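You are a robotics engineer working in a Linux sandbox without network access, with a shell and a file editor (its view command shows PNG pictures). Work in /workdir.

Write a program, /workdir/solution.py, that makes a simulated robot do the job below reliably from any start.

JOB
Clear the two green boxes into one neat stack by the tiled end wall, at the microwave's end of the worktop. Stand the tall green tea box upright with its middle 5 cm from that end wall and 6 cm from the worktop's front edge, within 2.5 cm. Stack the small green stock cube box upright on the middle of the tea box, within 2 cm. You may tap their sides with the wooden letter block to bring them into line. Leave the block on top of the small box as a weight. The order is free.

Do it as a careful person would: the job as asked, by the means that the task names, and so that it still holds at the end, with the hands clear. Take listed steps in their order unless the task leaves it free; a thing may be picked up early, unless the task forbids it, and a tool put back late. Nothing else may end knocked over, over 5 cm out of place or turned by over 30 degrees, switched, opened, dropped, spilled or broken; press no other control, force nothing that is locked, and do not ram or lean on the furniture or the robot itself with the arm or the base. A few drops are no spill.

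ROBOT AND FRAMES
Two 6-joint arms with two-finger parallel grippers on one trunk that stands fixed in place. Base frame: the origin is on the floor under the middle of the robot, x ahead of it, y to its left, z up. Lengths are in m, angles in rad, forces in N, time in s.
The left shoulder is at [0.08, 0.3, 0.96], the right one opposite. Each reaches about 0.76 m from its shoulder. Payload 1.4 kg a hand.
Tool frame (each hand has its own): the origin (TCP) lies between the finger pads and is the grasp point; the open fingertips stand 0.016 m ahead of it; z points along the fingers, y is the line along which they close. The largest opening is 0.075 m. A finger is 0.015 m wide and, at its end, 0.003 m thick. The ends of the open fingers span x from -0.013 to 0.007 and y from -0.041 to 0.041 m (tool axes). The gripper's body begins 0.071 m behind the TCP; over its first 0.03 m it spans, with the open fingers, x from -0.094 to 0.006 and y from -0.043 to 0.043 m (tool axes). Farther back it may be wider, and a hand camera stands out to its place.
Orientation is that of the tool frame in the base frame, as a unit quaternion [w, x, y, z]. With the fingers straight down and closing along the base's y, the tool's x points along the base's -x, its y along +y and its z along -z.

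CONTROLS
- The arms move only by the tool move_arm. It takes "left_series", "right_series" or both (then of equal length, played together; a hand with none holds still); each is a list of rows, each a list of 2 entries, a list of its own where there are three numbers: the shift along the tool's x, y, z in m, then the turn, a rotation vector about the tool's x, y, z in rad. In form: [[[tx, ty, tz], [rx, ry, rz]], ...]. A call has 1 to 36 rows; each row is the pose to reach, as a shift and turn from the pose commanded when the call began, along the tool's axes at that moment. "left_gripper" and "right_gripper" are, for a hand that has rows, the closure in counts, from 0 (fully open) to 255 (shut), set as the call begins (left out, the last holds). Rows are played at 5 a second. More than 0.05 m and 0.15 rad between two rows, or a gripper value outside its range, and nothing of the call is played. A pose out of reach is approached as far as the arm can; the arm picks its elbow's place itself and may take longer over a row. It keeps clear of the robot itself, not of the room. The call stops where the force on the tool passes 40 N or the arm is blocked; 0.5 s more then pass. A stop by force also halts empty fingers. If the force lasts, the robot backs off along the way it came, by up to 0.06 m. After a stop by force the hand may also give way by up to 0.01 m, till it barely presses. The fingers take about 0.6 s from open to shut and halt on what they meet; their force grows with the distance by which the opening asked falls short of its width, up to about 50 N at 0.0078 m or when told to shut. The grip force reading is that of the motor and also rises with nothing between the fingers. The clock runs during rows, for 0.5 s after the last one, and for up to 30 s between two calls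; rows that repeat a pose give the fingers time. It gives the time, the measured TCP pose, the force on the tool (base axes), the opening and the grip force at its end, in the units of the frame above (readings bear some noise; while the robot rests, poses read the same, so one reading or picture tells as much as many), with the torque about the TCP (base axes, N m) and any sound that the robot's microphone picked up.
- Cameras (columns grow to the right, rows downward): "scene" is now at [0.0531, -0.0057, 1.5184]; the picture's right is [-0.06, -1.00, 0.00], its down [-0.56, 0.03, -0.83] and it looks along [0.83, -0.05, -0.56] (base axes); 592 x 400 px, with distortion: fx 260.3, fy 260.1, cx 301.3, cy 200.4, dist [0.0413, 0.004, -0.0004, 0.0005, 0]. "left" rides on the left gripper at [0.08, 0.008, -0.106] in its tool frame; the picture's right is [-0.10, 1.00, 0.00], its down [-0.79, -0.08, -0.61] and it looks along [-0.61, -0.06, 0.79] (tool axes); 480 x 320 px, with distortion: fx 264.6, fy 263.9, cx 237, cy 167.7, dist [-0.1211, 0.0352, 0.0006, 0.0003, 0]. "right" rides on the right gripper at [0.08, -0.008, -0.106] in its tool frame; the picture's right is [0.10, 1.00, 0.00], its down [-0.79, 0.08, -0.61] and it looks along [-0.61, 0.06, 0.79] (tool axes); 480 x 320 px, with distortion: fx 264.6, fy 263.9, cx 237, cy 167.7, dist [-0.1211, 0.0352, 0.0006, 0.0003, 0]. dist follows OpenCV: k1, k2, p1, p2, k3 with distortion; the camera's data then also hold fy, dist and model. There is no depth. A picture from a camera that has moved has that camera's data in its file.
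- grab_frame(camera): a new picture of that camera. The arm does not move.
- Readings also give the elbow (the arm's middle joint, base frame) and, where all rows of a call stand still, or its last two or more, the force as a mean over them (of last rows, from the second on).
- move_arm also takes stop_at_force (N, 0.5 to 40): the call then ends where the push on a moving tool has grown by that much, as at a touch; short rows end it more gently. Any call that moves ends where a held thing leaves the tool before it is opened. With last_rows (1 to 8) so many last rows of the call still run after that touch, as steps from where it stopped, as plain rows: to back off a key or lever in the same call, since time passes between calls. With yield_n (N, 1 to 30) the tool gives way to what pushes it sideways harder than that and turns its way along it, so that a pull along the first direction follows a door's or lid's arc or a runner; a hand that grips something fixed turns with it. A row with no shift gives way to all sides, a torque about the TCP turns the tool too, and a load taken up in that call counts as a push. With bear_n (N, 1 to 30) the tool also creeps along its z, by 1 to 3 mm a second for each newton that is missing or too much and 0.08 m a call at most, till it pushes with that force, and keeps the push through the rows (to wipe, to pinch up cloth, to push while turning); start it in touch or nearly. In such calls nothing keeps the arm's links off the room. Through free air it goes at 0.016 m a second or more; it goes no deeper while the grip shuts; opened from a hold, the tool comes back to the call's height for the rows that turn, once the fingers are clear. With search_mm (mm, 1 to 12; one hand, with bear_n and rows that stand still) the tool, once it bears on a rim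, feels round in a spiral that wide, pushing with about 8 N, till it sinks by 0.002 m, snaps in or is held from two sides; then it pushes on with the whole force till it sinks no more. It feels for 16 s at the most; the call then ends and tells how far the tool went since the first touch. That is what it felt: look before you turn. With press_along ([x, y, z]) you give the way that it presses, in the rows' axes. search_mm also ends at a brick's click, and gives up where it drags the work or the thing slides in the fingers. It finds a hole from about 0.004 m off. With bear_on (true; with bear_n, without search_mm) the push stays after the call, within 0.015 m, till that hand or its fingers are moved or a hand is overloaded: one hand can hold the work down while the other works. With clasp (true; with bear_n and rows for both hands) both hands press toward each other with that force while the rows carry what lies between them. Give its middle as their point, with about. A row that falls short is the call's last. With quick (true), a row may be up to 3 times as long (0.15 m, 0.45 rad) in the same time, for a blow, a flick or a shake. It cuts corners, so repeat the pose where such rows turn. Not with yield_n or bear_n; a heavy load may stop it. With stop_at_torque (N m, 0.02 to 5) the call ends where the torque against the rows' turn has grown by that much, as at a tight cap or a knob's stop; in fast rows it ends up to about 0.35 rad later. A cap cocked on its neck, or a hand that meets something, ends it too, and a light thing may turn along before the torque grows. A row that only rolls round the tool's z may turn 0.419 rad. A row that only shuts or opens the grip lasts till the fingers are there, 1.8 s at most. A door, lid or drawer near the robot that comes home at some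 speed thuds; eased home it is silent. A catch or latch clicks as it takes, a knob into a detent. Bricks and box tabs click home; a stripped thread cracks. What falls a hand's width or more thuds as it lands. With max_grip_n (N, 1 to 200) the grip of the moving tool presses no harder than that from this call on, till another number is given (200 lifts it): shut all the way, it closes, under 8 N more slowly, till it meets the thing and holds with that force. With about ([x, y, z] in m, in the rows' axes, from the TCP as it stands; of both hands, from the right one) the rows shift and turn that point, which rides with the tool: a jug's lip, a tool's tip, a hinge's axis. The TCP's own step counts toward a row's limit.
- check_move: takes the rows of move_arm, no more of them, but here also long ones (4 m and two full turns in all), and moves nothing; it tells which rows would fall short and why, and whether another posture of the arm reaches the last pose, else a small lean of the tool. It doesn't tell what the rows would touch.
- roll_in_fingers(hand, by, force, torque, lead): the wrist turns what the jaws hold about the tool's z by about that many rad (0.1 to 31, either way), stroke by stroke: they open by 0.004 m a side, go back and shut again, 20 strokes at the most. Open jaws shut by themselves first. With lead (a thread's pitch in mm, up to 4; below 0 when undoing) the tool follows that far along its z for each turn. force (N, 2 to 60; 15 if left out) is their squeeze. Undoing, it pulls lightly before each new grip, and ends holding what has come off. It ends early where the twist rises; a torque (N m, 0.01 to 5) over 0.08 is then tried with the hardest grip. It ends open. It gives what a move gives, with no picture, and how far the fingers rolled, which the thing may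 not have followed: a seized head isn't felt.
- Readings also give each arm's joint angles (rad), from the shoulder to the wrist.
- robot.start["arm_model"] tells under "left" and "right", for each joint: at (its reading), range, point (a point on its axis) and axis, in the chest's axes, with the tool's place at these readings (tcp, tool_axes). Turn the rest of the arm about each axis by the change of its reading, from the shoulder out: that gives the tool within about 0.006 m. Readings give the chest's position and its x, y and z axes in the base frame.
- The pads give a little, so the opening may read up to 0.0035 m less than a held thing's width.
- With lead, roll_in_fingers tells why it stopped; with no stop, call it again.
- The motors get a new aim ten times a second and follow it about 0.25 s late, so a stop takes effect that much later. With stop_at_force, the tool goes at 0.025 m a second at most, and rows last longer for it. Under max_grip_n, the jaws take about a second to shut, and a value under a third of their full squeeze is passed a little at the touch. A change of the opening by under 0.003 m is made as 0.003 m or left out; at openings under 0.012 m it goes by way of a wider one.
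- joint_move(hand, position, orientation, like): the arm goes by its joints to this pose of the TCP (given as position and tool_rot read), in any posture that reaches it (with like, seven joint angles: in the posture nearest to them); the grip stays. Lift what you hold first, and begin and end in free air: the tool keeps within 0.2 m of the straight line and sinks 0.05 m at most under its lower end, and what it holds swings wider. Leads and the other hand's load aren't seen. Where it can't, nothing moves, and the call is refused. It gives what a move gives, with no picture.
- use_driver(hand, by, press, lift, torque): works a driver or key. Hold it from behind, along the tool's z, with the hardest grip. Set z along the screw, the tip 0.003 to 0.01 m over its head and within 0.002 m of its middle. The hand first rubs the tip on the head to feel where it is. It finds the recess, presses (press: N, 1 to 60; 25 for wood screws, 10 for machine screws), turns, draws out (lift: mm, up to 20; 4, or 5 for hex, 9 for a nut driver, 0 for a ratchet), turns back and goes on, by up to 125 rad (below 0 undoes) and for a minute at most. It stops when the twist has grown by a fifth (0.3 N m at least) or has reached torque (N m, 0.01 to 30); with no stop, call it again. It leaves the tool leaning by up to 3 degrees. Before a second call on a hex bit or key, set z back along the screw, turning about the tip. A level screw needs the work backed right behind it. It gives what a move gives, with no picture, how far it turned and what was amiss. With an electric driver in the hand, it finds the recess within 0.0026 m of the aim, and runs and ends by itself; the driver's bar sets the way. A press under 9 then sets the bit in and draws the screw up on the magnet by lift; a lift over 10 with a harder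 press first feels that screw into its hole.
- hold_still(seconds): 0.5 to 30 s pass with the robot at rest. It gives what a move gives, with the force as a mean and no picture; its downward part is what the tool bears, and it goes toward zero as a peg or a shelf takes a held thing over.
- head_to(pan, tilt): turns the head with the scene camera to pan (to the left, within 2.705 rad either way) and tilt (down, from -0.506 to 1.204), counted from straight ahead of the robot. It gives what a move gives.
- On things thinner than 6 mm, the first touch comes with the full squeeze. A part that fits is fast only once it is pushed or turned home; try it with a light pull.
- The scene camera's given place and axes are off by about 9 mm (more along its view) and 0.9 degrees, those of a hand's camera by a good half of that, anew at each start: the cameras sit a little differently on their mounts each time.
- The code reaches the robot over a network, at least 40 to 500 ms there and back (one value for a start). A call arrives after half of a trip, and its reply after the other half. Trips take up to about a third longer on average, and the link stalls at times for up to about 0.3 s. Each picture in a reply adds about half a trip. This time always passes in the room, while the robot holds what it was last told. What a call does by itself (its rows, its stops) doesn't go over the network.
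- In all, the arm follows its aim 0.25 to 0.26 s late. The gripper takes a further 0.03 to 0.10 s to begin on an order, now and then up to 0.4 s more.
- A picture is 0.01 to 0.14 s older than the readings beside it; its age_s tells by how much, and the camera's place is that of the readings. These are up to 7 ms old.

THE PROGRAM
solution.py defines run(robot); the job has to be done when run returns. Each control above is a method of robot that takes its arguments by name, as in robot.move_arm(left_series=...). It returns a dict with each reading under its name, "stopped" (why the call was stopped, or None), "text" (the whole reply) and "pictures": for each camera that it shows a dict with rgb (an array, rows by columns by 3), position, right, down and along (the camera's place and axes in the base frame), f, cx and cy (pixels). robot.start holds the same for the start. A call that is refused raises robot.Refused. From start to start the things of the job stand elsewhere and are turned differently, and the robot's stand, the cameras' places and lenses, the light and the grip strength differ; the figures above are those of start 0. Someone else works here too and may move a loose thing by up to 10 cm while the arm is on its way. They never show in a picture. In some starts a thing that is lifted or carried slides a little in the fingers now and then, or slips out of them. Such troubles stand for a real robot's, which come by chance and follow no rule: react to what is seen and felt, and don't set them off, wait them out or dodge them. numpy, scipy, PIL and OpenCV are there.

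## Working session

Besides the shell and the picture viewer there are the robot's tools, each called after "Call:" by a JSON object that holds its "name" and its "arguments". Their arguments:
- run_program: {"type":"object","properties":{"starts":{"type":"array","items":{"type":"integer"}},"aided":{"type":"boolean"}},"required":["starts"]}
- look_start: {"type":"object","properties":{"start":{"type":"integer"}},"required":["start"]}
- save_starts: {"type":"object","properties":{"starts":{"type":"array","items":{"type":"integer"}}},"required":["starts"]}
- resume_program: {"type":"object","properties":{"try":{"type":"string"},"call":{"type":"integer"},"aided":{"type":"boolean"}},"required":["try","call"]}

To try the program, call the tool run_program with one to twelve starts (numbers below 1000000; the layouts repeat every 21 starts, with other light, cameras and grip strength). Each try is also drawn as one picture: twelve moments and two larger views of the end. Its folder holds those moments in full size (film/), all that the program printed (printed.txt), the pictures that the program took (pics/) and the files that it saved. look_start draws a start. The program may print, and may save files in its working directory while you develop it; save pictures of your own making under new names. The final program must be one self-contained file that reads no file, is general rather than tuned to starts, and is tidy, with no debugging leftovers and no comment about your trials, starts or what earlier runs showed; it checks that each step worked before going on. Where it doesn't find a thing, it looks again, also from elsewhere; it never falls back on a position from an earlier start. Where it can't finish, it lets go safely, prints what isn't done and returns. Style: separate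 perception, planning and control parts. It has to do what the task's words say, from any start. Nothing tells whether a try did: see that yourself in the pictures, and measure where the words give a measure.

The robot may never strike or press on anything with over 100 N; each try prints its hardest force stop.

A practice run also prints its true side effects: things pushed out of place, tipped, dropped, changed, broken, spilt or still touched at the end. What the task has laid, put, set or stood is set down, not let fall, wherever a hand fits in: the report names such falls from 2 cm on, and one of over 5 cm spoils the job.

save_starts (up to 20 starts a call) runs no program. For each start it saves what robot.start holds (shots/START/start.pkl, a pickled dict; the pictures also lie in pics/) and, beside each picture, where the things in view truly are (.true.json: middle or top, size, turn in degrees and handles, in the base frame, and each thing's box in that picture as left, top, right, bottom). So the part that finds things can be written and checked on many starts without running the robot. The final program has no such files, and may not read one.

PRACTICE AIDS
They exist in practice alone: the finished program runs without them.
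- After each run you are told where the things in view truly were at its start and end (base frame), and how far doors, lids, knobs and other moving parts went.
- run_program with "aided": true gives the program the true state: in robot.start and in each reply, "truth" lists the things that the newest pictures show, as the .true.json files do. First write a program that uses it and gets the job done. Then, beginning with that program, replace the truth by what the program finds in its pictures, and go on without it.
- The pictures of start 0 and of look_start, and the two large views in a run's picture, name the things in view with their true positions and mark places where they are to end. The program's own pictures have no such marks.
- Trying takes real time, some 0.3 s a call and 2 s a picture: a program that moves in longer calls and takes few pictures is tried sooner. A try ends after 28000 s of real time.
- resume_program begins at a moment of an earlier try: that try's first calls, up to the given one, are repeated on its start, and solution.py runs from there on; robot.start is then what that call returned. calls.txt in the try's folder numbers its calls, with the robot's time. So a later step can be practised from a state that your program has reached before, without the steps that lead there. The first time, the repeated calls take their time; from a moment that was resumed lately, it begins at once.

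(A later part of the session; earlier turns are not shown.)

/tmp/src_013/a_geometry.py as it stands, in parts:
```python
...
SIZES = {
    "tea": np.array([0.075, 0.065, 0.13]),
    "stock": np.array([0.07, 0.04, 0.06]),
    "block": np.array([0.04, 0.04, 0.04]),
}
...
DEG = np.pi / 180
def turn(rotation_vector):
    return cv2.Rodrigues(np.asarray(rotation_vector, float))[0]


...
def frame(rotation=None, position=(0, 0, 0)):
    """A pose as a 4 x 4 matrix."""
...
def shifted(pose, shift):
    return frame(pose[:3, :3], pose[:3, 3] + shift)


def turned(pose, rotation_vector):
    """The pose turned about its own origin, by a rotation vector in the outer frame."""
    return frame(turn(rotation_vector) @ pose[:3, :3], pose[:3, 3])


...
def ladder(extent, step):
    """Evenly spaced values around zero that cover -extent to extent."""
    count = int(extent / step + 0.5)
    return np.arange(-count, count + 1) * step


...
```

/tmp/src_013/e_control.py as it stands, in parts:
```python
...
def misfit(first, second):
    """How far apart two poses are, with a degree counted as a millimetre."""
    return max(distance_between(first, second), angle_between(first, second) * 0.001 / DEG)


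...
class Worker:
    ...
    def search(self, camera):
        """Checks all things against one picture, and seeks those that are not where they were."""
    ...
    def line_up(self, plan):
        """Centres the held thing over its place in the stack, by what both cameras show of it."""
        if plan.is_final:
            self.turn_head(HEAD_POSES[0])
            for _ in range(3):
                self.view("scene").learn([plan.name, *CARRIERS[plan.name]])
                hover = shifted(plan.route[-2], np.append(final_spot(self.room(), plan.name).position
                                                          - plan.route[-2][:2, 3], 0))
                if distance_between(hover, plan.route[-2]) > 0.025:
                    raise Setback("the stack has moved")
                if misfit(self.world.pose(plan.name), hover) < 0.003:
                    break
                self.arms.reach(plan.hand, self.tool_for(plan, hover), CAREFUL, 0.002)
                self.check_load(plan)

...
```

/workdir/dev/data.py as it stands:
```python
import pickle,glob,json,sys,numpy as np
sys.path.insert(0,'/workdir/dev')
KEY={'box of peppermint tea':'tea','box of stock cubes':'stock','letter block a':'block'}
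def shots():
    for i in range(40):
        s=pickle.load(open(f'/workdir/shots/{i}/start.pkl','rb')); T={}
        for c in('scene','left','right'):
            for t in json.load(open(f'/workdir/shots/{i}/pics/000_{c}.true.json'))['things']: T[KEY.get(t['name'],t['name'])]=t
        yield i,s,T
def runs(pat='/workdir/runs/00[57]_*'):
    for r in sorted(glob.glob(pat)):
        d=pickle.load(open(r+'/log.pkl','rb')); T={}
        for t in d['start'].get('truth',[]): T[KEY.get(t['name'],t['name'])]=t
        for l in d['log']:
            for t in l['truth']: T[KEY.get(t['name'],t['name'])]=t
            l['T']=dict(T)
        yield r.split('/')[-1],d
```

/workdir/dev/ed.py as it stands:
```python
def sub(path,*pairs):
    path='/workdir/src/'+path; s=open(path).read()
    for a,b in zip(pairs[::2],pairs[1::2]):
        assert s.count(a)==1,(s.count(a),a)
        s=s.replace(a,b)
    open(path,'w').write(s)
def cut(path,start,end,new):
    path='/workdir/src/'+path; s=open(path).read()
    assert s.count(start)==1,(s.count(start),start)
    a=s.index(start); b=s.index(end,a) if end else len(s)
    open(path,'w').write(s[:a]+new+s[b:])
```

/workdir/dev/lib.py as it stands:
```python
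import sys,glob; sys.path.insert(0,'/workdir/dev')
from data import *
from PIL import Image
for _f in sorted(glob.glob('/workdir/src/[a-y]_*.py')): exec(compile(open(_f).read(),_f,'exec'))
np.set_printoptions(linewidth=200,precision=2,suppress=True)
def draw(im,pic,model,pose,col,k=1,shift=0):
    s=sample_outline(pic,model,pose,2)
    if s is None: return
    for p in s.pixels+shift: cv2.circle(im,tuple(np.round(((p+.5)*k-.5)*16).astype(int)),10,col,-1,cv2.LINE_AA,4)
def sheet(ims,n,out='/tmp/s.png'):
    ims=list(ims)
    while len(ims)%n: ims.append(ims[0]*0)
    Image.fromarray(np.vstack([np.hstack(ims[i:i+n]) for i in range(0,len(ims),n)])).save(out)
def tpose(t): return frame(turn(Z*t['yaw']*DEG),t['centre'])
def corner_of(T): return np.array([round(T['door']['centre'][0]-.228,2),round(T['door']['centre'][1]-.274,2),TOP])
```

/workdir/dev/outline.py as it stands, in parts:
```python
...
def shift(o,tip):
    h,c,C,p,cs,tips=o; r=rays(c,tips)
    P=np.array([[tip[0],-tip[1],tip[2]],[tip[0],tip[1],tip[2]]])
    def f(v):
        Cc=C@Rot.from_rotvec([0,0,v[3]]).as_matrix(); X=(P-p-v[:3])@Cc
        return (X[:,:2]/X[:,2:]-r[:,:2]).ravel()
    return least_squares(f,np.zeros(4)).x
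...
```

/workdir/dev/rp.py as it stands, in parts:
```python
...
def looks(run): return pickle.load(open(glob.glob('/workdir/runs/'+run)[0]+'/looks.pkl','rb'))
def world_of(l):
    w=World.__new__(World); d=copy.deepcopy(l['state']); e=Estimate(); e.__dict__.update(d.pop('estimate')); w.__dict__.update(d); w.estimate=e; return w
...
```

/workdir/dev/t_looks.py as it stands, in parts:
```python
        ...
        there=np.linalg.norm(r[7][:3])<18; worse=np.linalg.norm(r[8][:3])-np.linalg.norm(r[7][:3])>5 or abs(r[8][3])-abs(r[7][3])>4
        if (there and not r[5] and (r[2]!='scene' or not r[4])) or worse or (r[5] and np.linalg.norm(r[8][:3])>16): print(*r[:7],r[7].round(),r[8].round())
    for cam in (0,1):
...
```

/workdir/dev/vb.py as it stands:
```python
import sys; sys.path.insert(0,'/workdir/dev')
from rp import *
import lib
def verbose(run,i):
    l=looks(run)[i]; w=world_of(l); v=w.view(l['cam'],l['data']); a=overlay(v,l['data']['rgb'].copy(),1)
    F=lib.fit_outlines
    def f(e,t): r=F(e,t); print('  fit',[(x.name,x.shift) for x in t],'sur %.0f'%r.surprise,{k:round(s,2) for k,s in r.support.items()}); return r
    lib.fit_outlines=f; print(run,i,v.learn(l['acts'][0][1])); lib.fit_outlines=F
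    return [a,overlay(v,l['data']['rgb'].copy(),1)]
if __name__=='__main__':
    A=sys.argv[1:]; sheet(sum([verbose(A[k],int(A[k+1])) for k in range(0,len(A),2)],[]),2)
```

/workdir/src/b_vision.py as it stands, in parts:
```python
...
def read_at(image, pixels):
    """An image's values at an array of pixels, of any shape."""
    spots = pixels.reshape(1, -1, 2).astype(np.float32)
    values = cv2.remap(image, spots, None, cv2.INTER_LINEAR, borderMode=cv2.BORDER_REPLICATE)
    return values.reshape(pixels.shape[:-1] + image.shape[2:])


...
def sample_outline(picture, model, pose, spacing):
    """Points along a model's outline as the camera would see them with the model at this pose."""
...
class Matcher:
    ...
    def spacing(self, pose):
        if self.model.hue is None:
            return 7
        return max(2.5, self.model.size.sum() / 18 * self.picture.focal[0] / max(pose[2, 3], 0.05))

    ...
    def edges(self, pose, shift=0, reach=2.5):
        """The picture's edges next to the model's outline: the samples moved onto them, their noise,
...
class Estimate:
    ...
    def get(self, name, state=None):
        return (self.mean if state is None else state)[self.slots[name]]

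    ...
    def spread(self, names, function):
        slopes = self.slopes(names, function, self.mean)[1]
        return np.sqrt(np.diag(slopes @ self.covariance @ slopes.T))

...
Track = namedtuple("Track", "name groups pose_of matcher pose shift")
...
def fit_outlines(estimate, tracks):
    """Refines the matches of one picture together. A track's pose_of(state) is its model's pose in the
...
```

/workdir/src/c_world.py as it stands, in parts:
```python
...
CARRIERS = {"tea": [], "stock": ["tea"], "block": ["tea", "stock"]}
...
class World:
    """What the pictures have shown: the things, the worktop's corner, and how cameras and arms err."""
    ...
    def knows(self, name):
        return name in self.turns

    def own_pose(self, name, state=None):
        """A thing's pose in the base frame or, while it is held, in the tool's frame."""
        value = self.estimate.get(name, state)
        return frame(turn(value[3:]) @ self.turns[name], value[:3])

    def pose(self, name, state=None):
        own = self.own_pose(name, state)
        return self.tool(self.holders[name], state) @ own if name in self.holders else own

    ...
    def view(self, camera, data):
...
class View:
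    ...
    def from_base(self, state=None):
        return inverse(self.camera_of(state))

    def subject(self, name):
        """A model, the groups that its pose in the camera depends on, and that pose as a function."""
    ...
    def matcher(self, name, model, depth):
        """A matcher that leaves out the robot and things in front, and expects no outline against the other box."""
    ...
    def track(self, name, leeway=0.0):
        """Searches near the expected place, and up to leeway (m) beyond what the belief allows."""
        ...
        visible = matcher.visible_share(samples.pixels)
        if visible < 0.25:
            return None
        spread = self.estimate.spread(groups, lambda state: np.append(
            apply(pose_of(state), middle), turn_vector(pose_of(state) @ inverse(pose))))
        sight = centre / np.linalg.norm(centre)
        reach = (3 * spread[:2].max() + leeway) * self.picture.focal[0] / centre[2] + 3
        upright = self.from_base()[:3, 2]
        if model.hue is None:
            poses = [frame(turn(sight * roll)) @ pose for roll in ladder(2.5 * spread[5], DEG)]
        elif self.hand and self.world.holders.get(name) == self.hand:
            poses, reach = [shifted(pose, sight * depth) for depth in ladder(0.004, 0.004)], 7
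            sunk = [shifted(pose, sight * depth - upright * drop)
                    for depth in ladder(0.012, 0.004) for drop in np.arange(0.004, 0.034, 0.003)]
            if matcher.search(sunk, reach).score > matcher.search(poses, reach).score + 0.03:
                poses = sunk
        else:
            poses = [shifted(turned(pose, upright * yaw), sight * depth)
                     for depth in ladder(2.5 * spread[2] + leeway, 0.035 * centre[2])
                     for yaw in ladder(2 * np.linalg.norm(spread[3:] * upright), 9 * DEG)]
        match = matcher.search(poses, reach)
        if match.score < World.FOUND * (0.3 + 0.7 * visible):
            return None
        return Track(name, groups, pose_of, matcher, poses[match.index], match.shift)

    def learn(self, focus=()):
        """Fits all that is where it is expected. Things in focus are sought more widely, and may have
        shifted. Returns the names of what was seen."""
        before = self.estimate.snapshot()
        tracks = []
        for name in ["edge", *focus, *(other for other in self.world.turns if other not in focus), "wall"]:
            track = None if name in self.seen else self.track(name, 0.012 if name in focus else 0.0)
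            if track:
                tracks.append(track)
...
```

```bash
cd /workdir && python3 - <<'EOF'
import sys; sys.path.insert(0,'dev')
from ed import *
cut('c_world.py','''        if model.hue is None:
            poses = [frame(turn(sight * roll))''','''    def learn(self''','''        if model.hue is None:
            guesses = [[frame(turn(sight * roll)) @ pose for roll in ladder(2.5 * spread[5], DEG)]]
        elif self.hand and self.world.holders.get(name) == self.hand:
            poses, reach = [shifted(pose, sight * depth) for depth in ladder(0.004, 0.004)], 7
            sunk = [shifted(pose, sight * depth - upright * drop)
                    for depth in ladder(0.012, 0.004) for drop in np.arange(0.004, 0.034, 0.003)]
            guesses = [sunk if matcher.search(sunk, reach).score > matcher.search(poses, reach).score + 0.03 else poses]
        else:
            guesses = [[shifted(turned(pose, upright * yaw), sight * depth)
                        for yaw in ladder(2 * np.linalg.norm(spread[3:] * upright), 9 * DEG)]
                       for depth in ladder(2.5 * spread[2] + leeway, 0.035 * centre[2])]
        matches = [matcher.search(poses, reach) for poses in guesses]
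        best = max(match.score for match in matches)
        if best < World.FOUND * (0.3 + 0.7 * visible):
            return None
        rivals = [Track(name, groups, pose_of, matcher, poses[match.index], match.shift)
                  for poses, match in zip(guesses, matches) if match.score >= best - (0.05 if self.hand else 0)]
        return max(rivals, key=self.credit) if len(rivals) > 1 else rivals[0]

    def credit(self, track):
        """How well a match stands up to being fitted."""
        fit = fit_outlines(self.estimate, [track])
        return fit.support[track.name] - min(fit.surprise, 100) / 200

''')
sub('e_control.py','self.view("scene").learn([plan.name, *CARRIERS[plan.name]])','self.view("scene").learn(CARRIERS[plan.name])')
EOF
grep -n "def learn" -B3 -A3 src/c_world.py; cat dev/ed.py; ./build.sh; cd dev; python3 t_first.py '013_start1[469]'; sed -i 's/(r\[5\] and np.linalg.norm(r\[8\]\[:3\])>16)/(r[5] and not r[6])/' t_looks.py; time python3 t_looks.py '01[23]_*' "l['cam']!='scene'" | tail -40
```

```text
221-        fit = fit_outlines(self.estimate, [track])
222-        return fit.support[track.name] - min(fit.surprise, 100) / 200
223-
224:    def learn(self, focus=()):
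225-        """Fits all that is where it is expected. Things in focus are sought more widely, and may have
226-        shifted. Returns the names of what was seen."""
227-        before = self.estimate.snapshot()
def sub(path,*pairs):
    path='/workdir/src/'+path; s=open(path).read()
    for a,b in zip(pairs[::2],pairs[1::2]):
        assert s.count(a)==1,(s.count(a),a)
        s=s.replace(a,b)
    open(path,'w').write(s)
def cut(path,start,end,new):
    path='/workdir/src/'+path; s=open(path).read()
    assert s.count(start)==1,(s.count(start),start)
    a=s.index(start); b=s.index(end,a) if end else len(s)
    open(path,'w').write(s[:a]+new+s[b:])
1772 solution.py
013_start14 s+16/7 s1 | s+13/1 s2 | s+13/1 s3 | s+13/1 s1 | s+14/0 s1 | s+14/1 s1
013_start16 b+21/10 s23 | b+13/1 s11 | b+13/1 s16 | b+12/1 s7 | b+12/0 s4 | b+12/1 s3 | b-108/0 s4 | b-108/0 s3
013_start19 s+6/7 s4 | s-50/3 s1 | s+8/2 s2 | s+8/1 s2 | s+9/1 s2 | s+10/0 s1 | s+11/1 s1
/012_start7 35 left tea False True True [ 4. -1.  0.  0.] [-21. -11.   0.  -5.]
/012_start7 37 left tea False True True [ 4. -1.  0.  0.] [-21. -12.   0.  -5.]
/012_start7 39 left tea False True True [ 3. -1.  0.  0.] [-22. -12.   0.  -6.]
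/012_start7 41 left tea False True True [ 3. -1.  0.  0.] [-19. -14.   0.  -5.]
/012_start7 43 left tea False True True [ 3. -1.  0.  0.] [-21. -13.   0.  -6.]
/012_start7 45 left tea False True True [ 3. -2.  0.  0.] [-21. -14.   0.  -6.]
/012_start7 47 left tea False True True [ 2. -2.  0.  0.] [-21. -14.   0.  -6.]
/012_start7 49 left tea False True True [ 2. -2.  0.  0.] [-22. -13.   0.  -7.]
/012_start7 51 left tea False True True [ 2. -2.  0.  0.] [-20. -14.   0.  -7.]
/012_start7 53 left tea False True True [ 2. -2.  0.  0.] [-21. -13.   0.  -9.]
/012_start7 55 left tea False True True [ 1. -2.  0.  0.] [-21. -14.   0.  -9.]
/012_start7 57 left tea False True True [ 1. -2.  0.  0.] [-21. -13.   0.  -9.]
/012_start7 59 left tea False True True [ 1. -2.  0.  0.] [-22. -13.   0.  -8.]
/012_start7 61 left tea False True True [ 1. -2.  0.  0.] [-21. -15.   0.  -9.]
/012_start7 63 left tea False True True [ 1. -2.  0.  0.] [-21. -14.   0.  -9.]
/012_start7 65 left tea False True True [ 1. -2.  0.  0.] [-21. -15.   0.  -9.]
/012_start7 67 left tea False True True [ 0. -2.  0.  0.] [-22. -14.   0.  -9.]
/012_start7 69 left tea False True True [ 0. -2.  0.  1.] [-21. -14.   0.  -9.]
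/012_start7 71 left tea False True True [ 0. -2.  0.  0.] [-20. -15.   0.  -9.]
/012_start7 73 left tea False True True [ 0. -2.  0.  0.] [-21. -14.   0.  -9.]
/012_start7 75 left tea False True True [-0. -3.  0.  0.] [-20. -15.   0.  -9.]
/012_start7 77 left tea False True True [-0. -3.  0.  0.] [-20. -14.   0.  -9.]
/012_start7 79 left tea False True True [-1. -3.  0.  0.] [-20. -14.   0.  -9.]
/012_start9 15 right block False True True [-33. -74.   0.  -1.] [-7. -1.  0.  9.]
013_start13 19 right block True True True [-1.  0.  1. -0.] [-3.  6.  2. -1.]
013_start16 3 right block False True True [-11.  17.  -0.   1.] [-3.  2. -0. -6.]
013_start16 9 right block False True False [-10.  16.   0.   2.] [-9. 11. -0. -2.]
013_start16 13 right block False True False [-17. 111.   0.   5.] [ 15. 105.   0.   3.]
013_start16 35 left tea False True True [-8. 10.  0. -3.] [-10.   8.   0.  -7.]
013_start16 39 left tea True False False [-6. 13.  1. -1.] [-7. 14. -1. -2.]
013_start20 29 left tea True False False [0. 3. 1. 1.] [ 0.  3. -0.  1.]
013_start20 70 right block True False False [-7.  5. 15. -1.] [-7.  5. 15. -1.]
013_start20 71 right block True False False [-7.  5. 15. -1.] [-7.  5. 15. -1.]
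013_start20 79 right block False False False [-1.  2.  0. -3.] [-1.  2.  0. -3.]
hand tea  266 seen 1.00 (was 1.00) [8.71 5.87 0.24 2.66]
hand tea held 90 seen 0.98 (was 0.98) [6.52 5.34 3.07 0.73]
hand stock  210 seen 1.00 (was 1.00) [7.15 4.21 0.22 0.9 ]
hand stock held 125 seen 0.99 (was 1.00) [6.55 4.41 2.22 0.62]
hand block  313 seen 0.98 (was 0.98) [7.13 4.42 0.21 2.12]
hand block held 159 seen 0.97 (was 0.92) [7.65 4.54 2.69 0.69]
real	2m8.080s
user	3m54.377s
sys	0m4.706s
```

```bash
cd /workdir/dev && python3 vb.py 012_start7 35 013_start16 13 013_start13 19 | cut -c1-250
```

```text
  fit [('tea', array([-21, -15]))] sur 58 {'tea': np.float64(0.97)}
  fit [('block', array([2, 1]))] sur 3 {'block': np.float64(0.88)}
  fit [('block', array([2, 2]))] sur 3 {'block': np.float64(0.88)}
  fit [('block', array([2, 2]))] sur 4 {'block': np.float64(0.88)}
  fit [('tea', array([-21, -15])), ('block', array([2, 1]))] sur 131 {'tea': np.float64(0.81), 'block': np.float64(0.57)}
  fit [('tea', array([-21, -15])), ('block', array([2, 1]))] sur 6 {'tea': np.float64(0.97), 'block': np.float64(0.88)}
012_start7 35 {'block', 'tea'}
  fit [('edge', array([0, 0]))] sur 0 {'edge': np.float64(1.0)}
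  fit [('block', array([10,  8]))] sur 11 {'block': np.float64(0.58)}
  fit [('block', array([ 9, 10]))] sur 14 {'block': np.float64(0.61)}
  fit [('block', array([8, 9]))] sur 10 {'block': np.float64(0.58)}
  fit [('block', array([ 7, 10]))] sur 11 {'block': np.float64(0.61)}
  fit [('block', array([7, 8]))] sur 7 {'block': np.float64(0.49)}
  fit [('block', array([7, 8]))] sur 7 {'block': np.float64(0.49)}
  fit [('block', array([ 7, 10]))] sur 11 {'block': np.float64(0.61)}
  fit [('edge', array([0, 0])), ('block', array([ 7, 10])), ('stock', array([ 0, -2])), ('wall', array([-1,  0]))] sur 24 {'edge': np.float64(1.0), 'block': np.float64(0.66), 'stock': np.float64(0.52), 'wall': np.float64(0.65)}
  fit [('edge', array([0, 0])), ('block', array([ 7, 10])), ('wall', array([-1,  0]))] sur 11 {'edge': np.float64(1.0), 'block': np.float64(0.63), 'wall': np.float64(0.65)}
013_start16 13 {'block', 'edge', 'wall'}
  fit [('block', array([0, 0]))] sur 0 {'block': np.float64(1.0)}
  fit [('stock', array([-5, -3]))] sur 9 {'stock': np.float64(0.95)}
  fit [('stock', array([-3, -3]))] sur 9 {'stock': np.float64(0.95)}
  fit [('block', array([0, 0])), ('stock', array([-5, -3]))] sur 9 {'block': np.float64(1.0), 'stock': np.float64(0.95)}
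013_start13 19 {'block', 'stock'}
```

View /tmp/s.png

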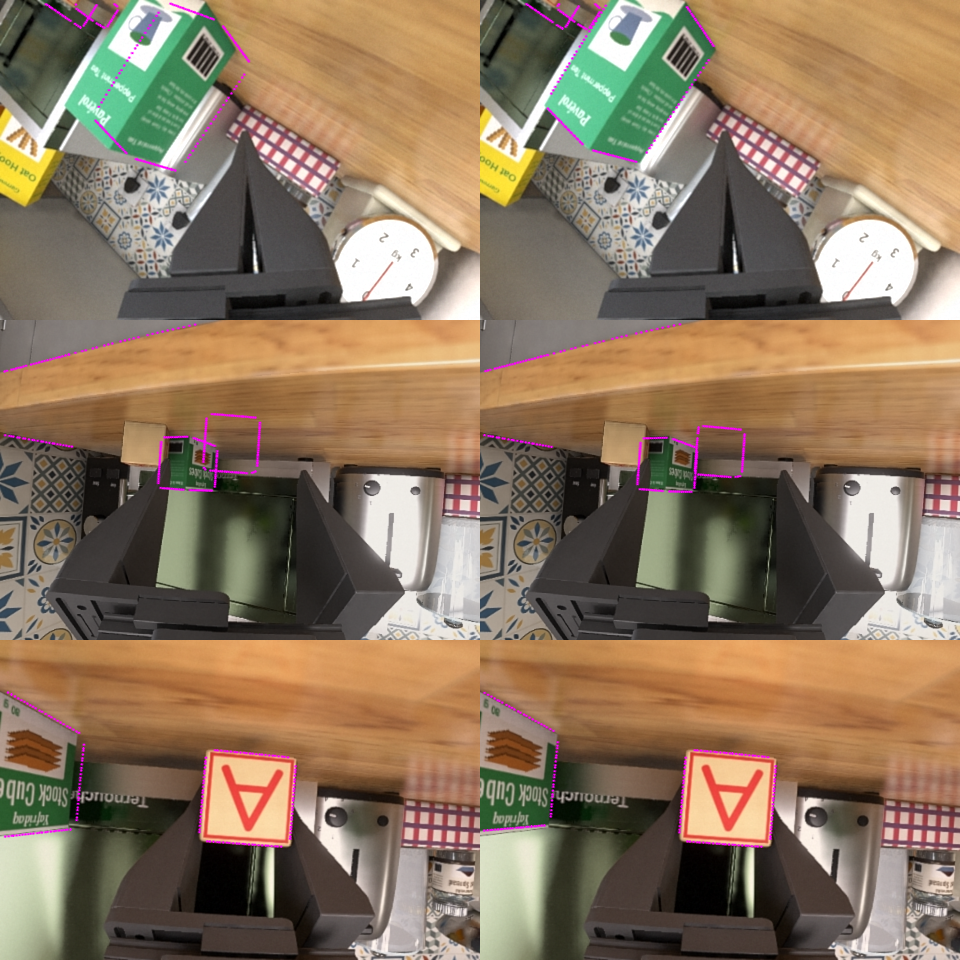

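```bash
cd /workdir/dev && cat > t_sup.py <<'EOF'
from rp import *
import lib,multiprocessing as mp
def one(d):
    L=pickle.load(open(d+'/looks.pkl','rb')); out=[]; F=lib.fit_outlines; last=[0]
    def f(e,t): r=F(e,t); last[0]=r; return r
    lib.fit_outlines=f
    for i,l in enumerate(L):
        if l['cam']=='scene' or not l['acts'] or not l['acts'][0][1]: continue
        w=world_of(l); n=l['acts'][0][1][0]
        if not w.knows(n) or n not in l['fresh']: continue
        e=np.linalg.norm(w.pose(n)[:3,3]-l['T'][n]['centre'])
        if n in w.view(l['cam'],l['data']).learn([n]): out.append((d[-11:],i,n,n in w.holders,round(e*1e3),round(last[0].support[n],2),round(last[0].surprise)))
    lib.fit_outlines=F
    return out
if __name__=='__main__':
    R=sum(mp.Pool(2).map(one,sorted(glob.glob('/workdir/runs/'+sys.argv[1]))),[])
    for n in SIZES:
        for h in (0,1):
            s=[r[5] for r in R if r[2]==n and r[3]==h and r[4]<30]; print(n,h,len(s),np.percentile(s,[0,1,3,10,50]).round(2).tolist())
    for r in R:
        if r[5]<.72 or r[4]>=30: print(*r)
EOF
python3 t_sup.py '01[23]_*'
```

```text
tea 0 266 [0.65, 0.81, 0.83, 0.95, 1.0]
tea 1 88 [0.64, 0.67, 0.68, 0.73, 1.0]
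stock 0 210 [0.89, 0.9, 0.91, 0.94, 1.0]
stock 1 124 [0.62, 0.63, 0.67, 0.69, 0.96]
block 0 308 [0.7, 0.74, 0.79, 0.87, 0.97]
block 1 155 [0.64, 0.67, 0.75, 0.85, 1.0]
/012_start1 26 tea True 11 0.7 6
/012_start1 27 tea True 12 0.7 6
/012_start1 40 stock True 8 0.71 0
012_start10 38 tea True 6 0.68 9
012_start10 40 tea True 7 0.68 9
012_start10 51 stock True 6 0.67 2
012_start10 53 stock True 6 0.67 0
012_start11 21 block True 9 0.65 3
012_start11 53 stock True 6 0.69 1
012_start11 72 block True 12 0.64 5
/012_start5 14 block False 67 0.68 19
/012_start5 62 stock True 8 0.68 0
/012_start5 64 stock True 8 0.68 0
/012_start8 52 stock True 4 0.68 1
/012_start9 15 block False 81 0.86 28
/012_start9 19 block False 4 0.7 4
013_start13 32 tea False 8 0.65 8
013_start13 33 tea True 18 0.67 4
013_start13 34 tea True 17 0.71 4
013_start13 44 tea True 9 0.71 18
013_start13 60 stock True 4 0.67 1
013_start15 76 block True 2 0.7 1
013_start16 13 block False 112 0.63 11
013_start16 40 tea True 16 0.64 2
013_start16 68 stock True 11 0.68 3
013_start19 4 stock False 48 1.0 19
013_start19 68 stock True 13 0.65 1
013_start20 30 tea True 3 0.71 0
013_start20 59 stock True 2 0.7 1
013_start20 87 block True 4 0.68 1
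/013_start3 43 stock True 6 0.62 5
/013_start3 46 stock True 5 0.62 1
/013_start5 60 stock True 7 0.69 1
/013_start7 66 stock True 7 0.7 4
/013_start7 68 stock True 8 0.68 8
/013_start7 70 stock True 7 0.68 4
```

```bash
cd /workdir/dev && cat > ve.py <<'EOF'
"""Shows which outline samples of the focus thing have an edge: run look ..."""
from rp import *
def show(run,i):
    l=looks(run)[i]; w=world_of(l); v=w.view(l['cam'],l['data']); n=l['acts'][0][1][0]; seen=v.learn([n])
    m,_,po=v.subject(n); pose=po(None); M=v.matcher(n,m,pose[2,3]); f,_,sup=M.edges(pose,0,2.)
    im=l['data']['rgb'].copy(); s=sample_outline(v.picture,m,pose,.6*M.spacing(pose))
    for p in s.pixels: cv2.circle(im,tuple(p.round().astype(int)),2,(0,0,255) if read_at(M.hidden,p[None])[0] else (255,0,0),-1)
    for p in (f.pixels if f else []): cv2.circle(im,tuple(p.round().astype(int)),2,(255,255,0),-1)
    print(run,i,seen,round(sup,2)); return im
A=sys.argv[1:]; sheet([show(A[k],int(A[k+1])) for k in range(0,len(A),2)],3)
EOF
python3 ve.py 013_start3 43 013_start19 68 013_start13 33 013_start16 39 013_start16 40 013_start20 29 012_start11 72 012_start11 21 012_start10 38; grep -B12 "SETBACK the tea" ../runs/013_start15/trace.txt | cut -c1-200
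```

```text
013_start3 43 {'stock'} 0.62
013_start19 68 {'stock'} 0.65
013_start13 33 {'tea', 'wall', 'stock'} 0.67
013_start16 39 {'wall', 'block'} 0.56
013_start16 40 {'tea', 'block', 'wall', 'stock'} 0.88
013_start20 29 {'block'} 0.5
012_start11 72 {'stock', 'block'} 0.64
012_start11 21 {'block'} 0.65
012_start10 38 {'tea'} 0.68
109 146.5   look#39 right ['tea'] -> block,tea | cor[-0 -3] te[-1 0 0] -1 st[2 -1 -0] 1 bl[1 -1 0] 0
110 148.3     move r [547 5 1018] err [0 -2 1] [0 -0 -1] lead [3 1 -1] F [-4 -3 -1]
111 148.3   look#40 right ['tea'] -> block,tea | cor[-0 -3] te[-1 0 0] -1 st[2 -1 -0] 1 bl[1 -1 0] 0
112 150.4     move r [577 4 1010] err [-1 -3 1] [-0 -0 -1] lead [4 0 -3] F [-4 -3 -1]
113 150.4   look#41 right ['tea'] -> block,tea | cor[-0 -3] te[-1 1 0] -1 st[2 -1 -0] 1 bl[1 -0 0] 0
114 153.0     grip r 0 ->63.8 7.0
115 154.0     move r [577 4 1028] err [-1 -2 -10] [-1 1 -0] lead [3 0 22] F [1 0 -4] tea [586 0 980] y179 t2
116 155.1     move r [577 4 1028] err [0 -1 5] [0 -1 -0] lead [2 0 17] F [-1 -2 -3] tea [589 2 995] y179 t1
117 155.1   look#42 right ['tea'] -> tea | cor[-0 -3] te*[0 1 2] -1 st[2 -1 -0] 1 bl[1 -0 0] 0
118 156.3     move r [575 4 1027] err [1 1 5] [0 -0 0] lead [1 0 3] F [-1 -2 -0] tea [588 2 994] y179 t0
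119 162.2     move r [571 -481 1027] err [-1 -3 0] [-0 0 -1] lead [2 -2 -0] F [-4 3 -1] tea [581 -483 975] y164 t0
120 162.2   look#43 right ['tea'] -> tea | cor[-0 -3] te*[-1 -5 1] 0 st[2 -1 -0] 1 bl[1 -0 0] 0
120 162.2 SETBACK the tea box has slid in the fingers | te[581 -483 975] y164 t0 st[683 -285 940] y-179 t0 bl[685 -174 930] y-89 t0
```

View /tmp/s.png

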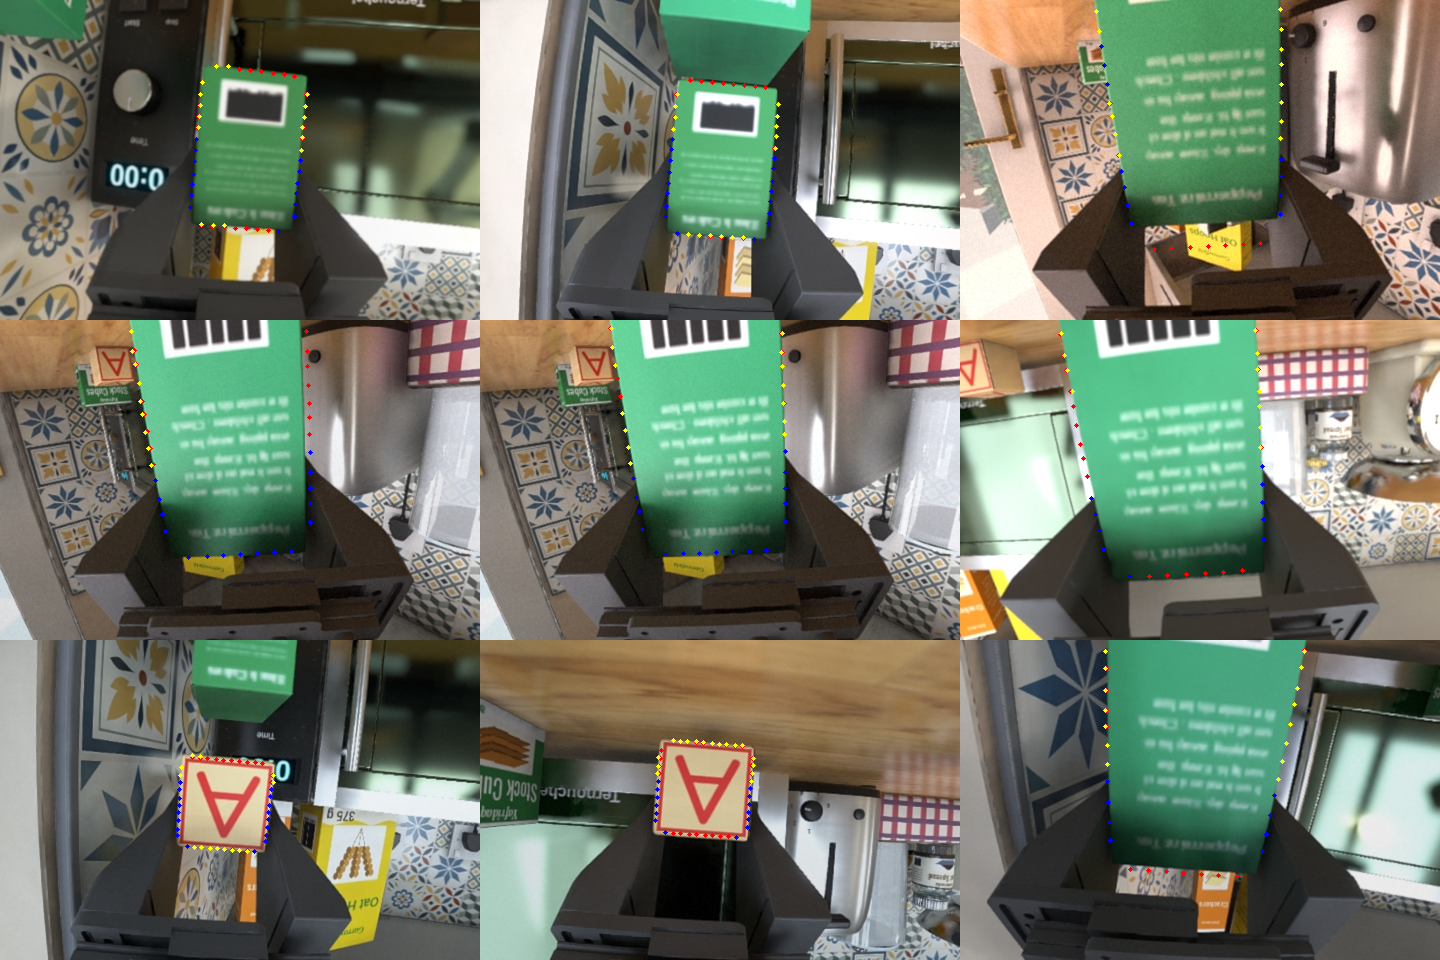

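```bash
cd /workdir/dev && grep -A34 "PUSH" ../runs/013_start13/trace.txt | cut -c1-190 | tail -26; python3 ve.py 013_start13 28 013_start13 29 013_start13 30 013_start13 31 013_start13 32 013_start13 33
```

```text
 70 110.2   look#25 left ['tea'] -> tea | cor[0 -4] te[3 4 -0] -1 st[4 -0 -0] 1 bl[1 0 0] 0
 71 112.1     move l [587 119 943] err [1 1 -0] [0 -0 0] lead [1 2 -4] F [-2 -1 0]
 72 112.1   look#26 left ['tea'] -> tea | cor[0 -4] te[3 4 -0] -1 st[4 -0 -0] 1 bl[1 1 0] 0
 73 117.5     move l [578 59 943] err [-1 -1 4] [-0 0 -1] lead [2 -2 -4] F [-5 4 0]
 74 119.8     move l [502 109 983] err [1 3 5] [-0 -1 1] lead [-1 0 -2] F [4 -2 -1]
 75 122.8     move l [310 330 960] err [0 3 1] [1 -0 1] lead [-2 -2 -1] F [4 -1 1]
 76 125.1     grip l 75 ->74.8 0.1
 76 125.1  survey
 77 125.1   look#27 scene ['stock', 'block', 'tea'] -> block,edge,stock,tea,wall | cor[-0 -4] te[2 3 0] 3 st[4 -0 -0] 1 bl[1 1 0] 0
 77 125.1 TRANSFER tea left az-61 p70 to [540 6 975] m2 | te[627 21 975] y-64 t0 st[626 -291 940] y-180 t0 bl[633 -178 930] y90 t0
 78 128.0     grip l 75 ->74.8 0.1
 79 131.1     move l [571 129 1049] err [1 -2 3] [1 -1 0] lead [0 1 -5] F [-8 1 -5]
 80 131.1   look#28 left ['tea'] -> block,stock,tea,wall | cor[1 -3] te[5 3 -0] 1 st[5 0 -0] 1 bl[3 1 0] 0
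 81 133.7     move l [587 103 1037] err [1 3 1] [0 -0 0] lead [1 0 -7] F [0 0 1]
 82 133.7   look#29 left ['tea'] -> block,stock,tea,wall | cor[1 -3] te[5 3 -0] 1 st[5 -0 -0] 1 bl[3 1 0] 1
 83 136.1     move l [603 82 1024] err [2 1 -0] [0 -0 0] lead [1 1 -8] F [5 0 1]
 84 136.1   look#30 left ['tea'] -> block,stock,tea,wall | cor[2 -4] te[5 3 -0] 1 st[5 -0 -0] 1 bl[3 0 0] 1
 85 138.9     move l [613 60 1016] err [-3 -1 0] [-1 1 -1] lead [3 -2 -2] F [-6 2 -1]
 86 138.9   look#31 left ['tea'] -> block,stock,tea,wall | cor[2 -4] te[6 3 -0] 1 st[6 -0 -0] 1 bl[3 0 0] 1
 87 141.9     move l [628 33 1010] err [-3 1 2] [-1 0 -1] lead [2 -4 -4] F [-14 4 -3]
 88 143.2     move l [628 33 1010] err [-1 -3 2] [-0 0 -1] lead [1 -2 -6] F [1 -0 0]
 89 144.5     move l [628 33 1010] err [-2 -2 1] [-0 0 -1] lead [-0 -0 -6] F [2 0 2]
 90 144.5   look#32 left ['tea'] -> stock,tea,wall | cor[2 -4] te[7 3 -0] 1 st[6 -1 -0] 1 bl[4 -0 0] 1
 91 147.9     grip l 0 ->63.8 7.0
 92 149.2     move l [624 33 1026] err [-1 1 -11] [0 2 -1] lead [-1 -3 16] F [3 0 -1] tea [620 23 980] y-61 t1
 93 150.5     move l [624 33 1026] err [-1 -2 2] [-1 -0 -1] lead [-0 -3 15] F [4 0 1] tea [621 21 977] y-62 t1
013_start13 28 {'block', 'wall', 'stock', 'tea'} 0.86
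013_start13 29 {'block', 'wall', 'stock', 'tea'} 0.88
013_start13 30 {'block', 'wall', 'stock', 'tea'} 1.0
013_start13 31 {'block', 'wall', 'stock', 'tea'} 0.88
013_start13 32 {'wall', 'stock', 'tea'} 0.65
013_start13 33 {'wall', 'stock', 'tea'} 0.67
```

View /tmp/s.png

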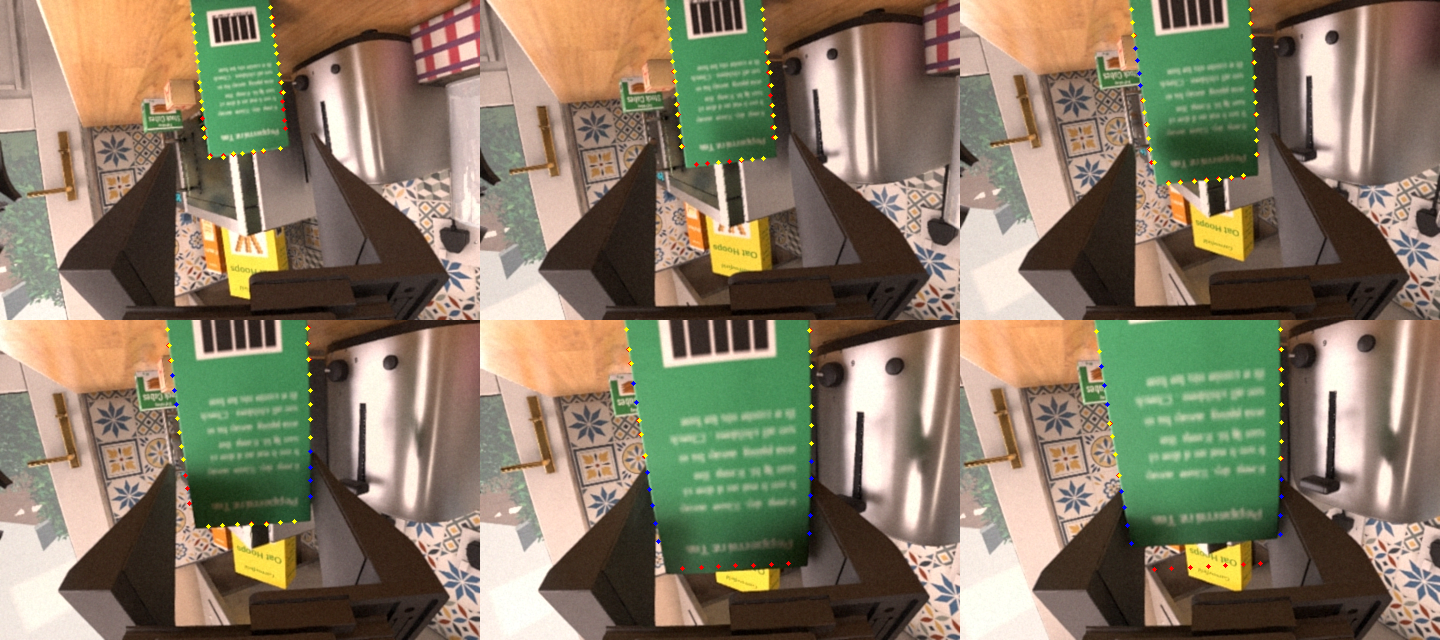

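```bash
cd /workdir/dev && cat > /tmp/v2.py <<'EOF'
import sys; sys.path.insert(0,'/workdir/dev')
from rp import *
l=looks('013_start13')[33]; w=world_of(l); v=w.view(l['cam'],l['data'])
m,g,po=v.subject('tea'); pose=po(None); M=v.matcher('tea',m,pose[2,3]); up=v.from_base()[:3,2]; sight=pose[:3,3]/np.linalg.norm(pose[:3,3])
for drop in (0,4,7,10,13,16,19):
    print(drop,[('%.2f'%r.score,r.shift.tolist()) for d in (-8,-4,0,4,8) for r in [M.search([shifted(pose,sight*d/1e3-up*drop/1e3)],7)]])
P=v.picture
print(l['data']['rgb'][205:235:2,255]); print(P.layers['solid'][205:235:2,255].round(2)); print(P.layers['solid'][205:235:2,210].round(2))
EOF
python3 /tmp/v2.py;  python3 vb.py 013_start13 33 | cut -c1-200
```

```text
0 [('0.27', [-4, -5]), ('0.28', [-2, -3]), ('0.35', [2, -6]), ('0.26', [6, -1]), ('0.21', [-4, -2])]
4 [('0.30', [-5, 0]), ('0.29', [-2, 4]), ('0.39', [3, 3]), ('0.19', [6, -1]), ('0.25', [-5, -7])]
7 [('0.27', [-5, -3]), ('0.28', [-2, -3]), ('0.38', [2, -7]), ('0.40', [5, -6]), ('0.35', [-4, -2])]
10 [('0.29', [-5, -4]), ('0.29', [-1, -3]), ('0.51', [2, -6]), ('0.41', [6, 0]), ('0.37', [-3, 4])]
13 [('0.41', [-3, -7]), ('0.35', [0, -5]), ('0.50', [3, 2]), ('0.34', [6, 3]), ('0.26', [-2, 1])]
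16 [('0.46', [-4, -1]), ('0.48', [-1, 3]), ('0.51', [2, -1]), ('0.31', [5, 0]), ('0.23', [-3, 1])]
19 [('0.41', [-4, 6]), ('0.36', [0, 7]), ('0.44', [3, 7]), ('0.26', [3, 7]), ('0.24', [7, -1])]
[[ 50  91  56]
 [ 52  92  57]
 [ 54  91  59]
 [ 45  82  51]
 [ 56  89  60]
 [ 48  80  52]
 [ 47  78  50]
 [ 51  85  55]
 [ 53  82  54]
 [ 40  52  32]
 [ 36  31  17]
 [ 45  37  29]
 [ 43  32  13]
 [138 112  36]
 [255 229  89]]
[ 0.49  0.49  0.48  0.46  0.43  0.42  0.42  0.4   0.35  0.2  -0.02 -0.02 -0.02 -0.02 -0.03]
[ 0.41  0.41  0.41  0.42  0.43  0.42  0.39  0.37  0.35  0.16 -0.13 -0.13 -0.13 -0.13 -0.13]
  fit [('tea', array([3, 1]))] sur 1 {'tea': np.float64(0.67)}
  fit [('tea', array([3, 1])), ('stock', array([-2,  1])), ('wall', array([-3,  1]))] sur 4 {'tea': np.float64(0.67), 'stock': np.float64(0.71), 'wall': np.float64(1.0)}
013_start13 33 {'stock', 'tea', 'wall'}
```

```bash
cd /workdir/dev && cat >> /tmp/v2.py <<'EOF'
t=v.track('tea',.012); print((t.pose[:3,3]-pose[:3,3])@up,(t.pose[:3,3]-pose[:3,3])@sight,t.shift)
s=sample_outline(P,m,t.pose,.6*M.spacing(t.pose)); print(np.column_stack([s.pixels+t.shift,s.segments,read_at(M.hidden,s.pixels+t.shift)]).round().astype(int).tolist(), set(s.cues))
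f,_,sup=M.edges(t.pose,t.shift,3.5); print(f.pixels.round().astype(int).tolist(),sup)
EOF
python3 /tmp/v2.py | tail -3
```

```text
-0.03099999999999996 -0.0009156218722521588 [3 1]
[[320, 14, 0, 0], [321, 35, 0, 0], [321, 55, 0, 0], [322, 70, 0, 0], [322, 89, 0, 0], [322, 108, 0, 0], [322, 126, 0, 0], [322, 144, 0, 1], [136, 13, 1, 0], [139, 33, 1, 0], [142, 53, 1, 1], [144, 67, 1, 1], [147, 86, 1, 0], [150, 104, 1, 0], [153, 122, 1, 0], [156, 139, 1, 0], [159, 156, 1, 1], [301, 179, 3, 1], [282, 180, 3, 0], [262, 182, 3, 0], [243, 183, 3, 0], [224, 184, 3, 0], [205, 186, 3, 0], [185, 187, 3, 1]] {np.str_('solid')}
[[320, 14], [321, 35], [321, 55], [321, 70], [321, 89], [321, 108], [320, 126], [136, 13], [139, 33], [146, 86], [149, 104], [153, 122], [156, 139]] 0.7222222222222222
```

```bash
cd /workdir && cat > dev/t_held2.py <<'EOF'
from rp import *
import lib,multiprocessing as mp
def one(d):
    L=pickle.load(open(d+'/looks.pkl','rb')); out=[]; F=lib.fit_outlines; last=[0]
    def f(e,t): r=F(e,t); last[0]=r; return r
    lib.fit_outlines=f
    for i,l in enumerate(L):
        if l['cam']=='scene' or not l['acts'] or not l['acts'][0][1]: continue
        w=world_of(l); n=l['acts'][0][1][0]
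        if n not in w.holders or n not in l['fresh']: continue
        e0=(w.pose(n)[:3,3]-l['T'][n]['centre'])*1e3; o=w.own_pose(n)
        seen=n in w.view(l['cam'],l['data']).learn([n])
        out.append((d[-11:],i,n,seen,round(e0[2]),round((w.pose(n)[2,3]-l['T'][n]['centre'][2])*1e3),round(misfit(o,w.own_pose(n))*1e3),round(last[0].support[n],2) if seen else 0,l['T'][n]['tilt']))
    lib.fit_outlines=F
    return out
if __name__=='__main__':
    R=sum(mp.Pool(2).map(one,sorted(glob.glob('/workdir/runs/'+sys.argv[1]))),[])
    for n in SIZES:
        s=[r for r in R if r[2]==n and r[3]]; print(n,len(s),np.percentile([r[7] for r in s],[0,1,3,10,50]).round(2).tolist(),'rms z %.1f'%np.sqrt(np.mean([r[5]**2 for r in s])))
    for r in R:
        if not r[3] or abs(r[4])>6 or abs(r[5])>6 or r[6]>5: print(*r)
EOF
cd dev; python3 t_held2.py '01[123]_*' > /tmp/before.txt; cat /tmp/before.txt
```

```text
tea 115 [0.64, 0.65, 0.68, 0.71, 1.0] rms z 3.2
stock 166 [0.62, 0.64, 0.67, 0.7, 0.96] rms z 1.3
block 192 [0.64, 0.68, 0.75, 0.84, 1.0] rms z 1.3
/011_start1 62 tea False -8 -9 0 0 3
011_start12 20 block True 1 1 6 1.0 1
/011_start2 52 block True 5 -1 6 0.89 8
/011_start5 71 tea True -14 -15 0 0.71 1
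/011_start6 56 tea True 15 0 15 1.0 0
/011_start6 58 tea True 9 -5 14 1.0 1
/012_start1 16 block True 14 1 15 0.94 17
/012_start1 26 tea True 7 7 0 0.7 1
/012_start1 27 tea True 7 7 0 0.7 0
/012_start1 49 block True 17 2 16 0.82 1
/012_start1 50 block True 17 3 15 0.79 1
012_start10 49 stock True 2 -2 6 0.93 2
/012_start7 12 stock True 7 0 7 1.0 1
/012_start7 13 stock False 20 20 0 0 0
013_start13 33 tea True 16 15 1 0.67 1
013_start13 34 tea True 13 14 0 0.71 1
013_start15 43 tea True 16 1 15 1.0 0
013_start15 51 stock True 9 1 8 0.9 0
013_start16 39 tea False 1 -1 0 0 0
013_start20 29 tea False 1 0 0 0 1
013_start20 54 stock True 5 -2 7 0.96 1
013_start20 70 block False 15 15 0 0 7
013_start20 71 block False 15 15 0 0 7
/013_start7 51 tea True 6 -1 7 1.0 1
/013_start7 64 stock True 13 -1 15 1.0 1
/013_start7 81 block False 16 16 0 0 1
/013_start7 82 block False 16 16 0 0 1
```

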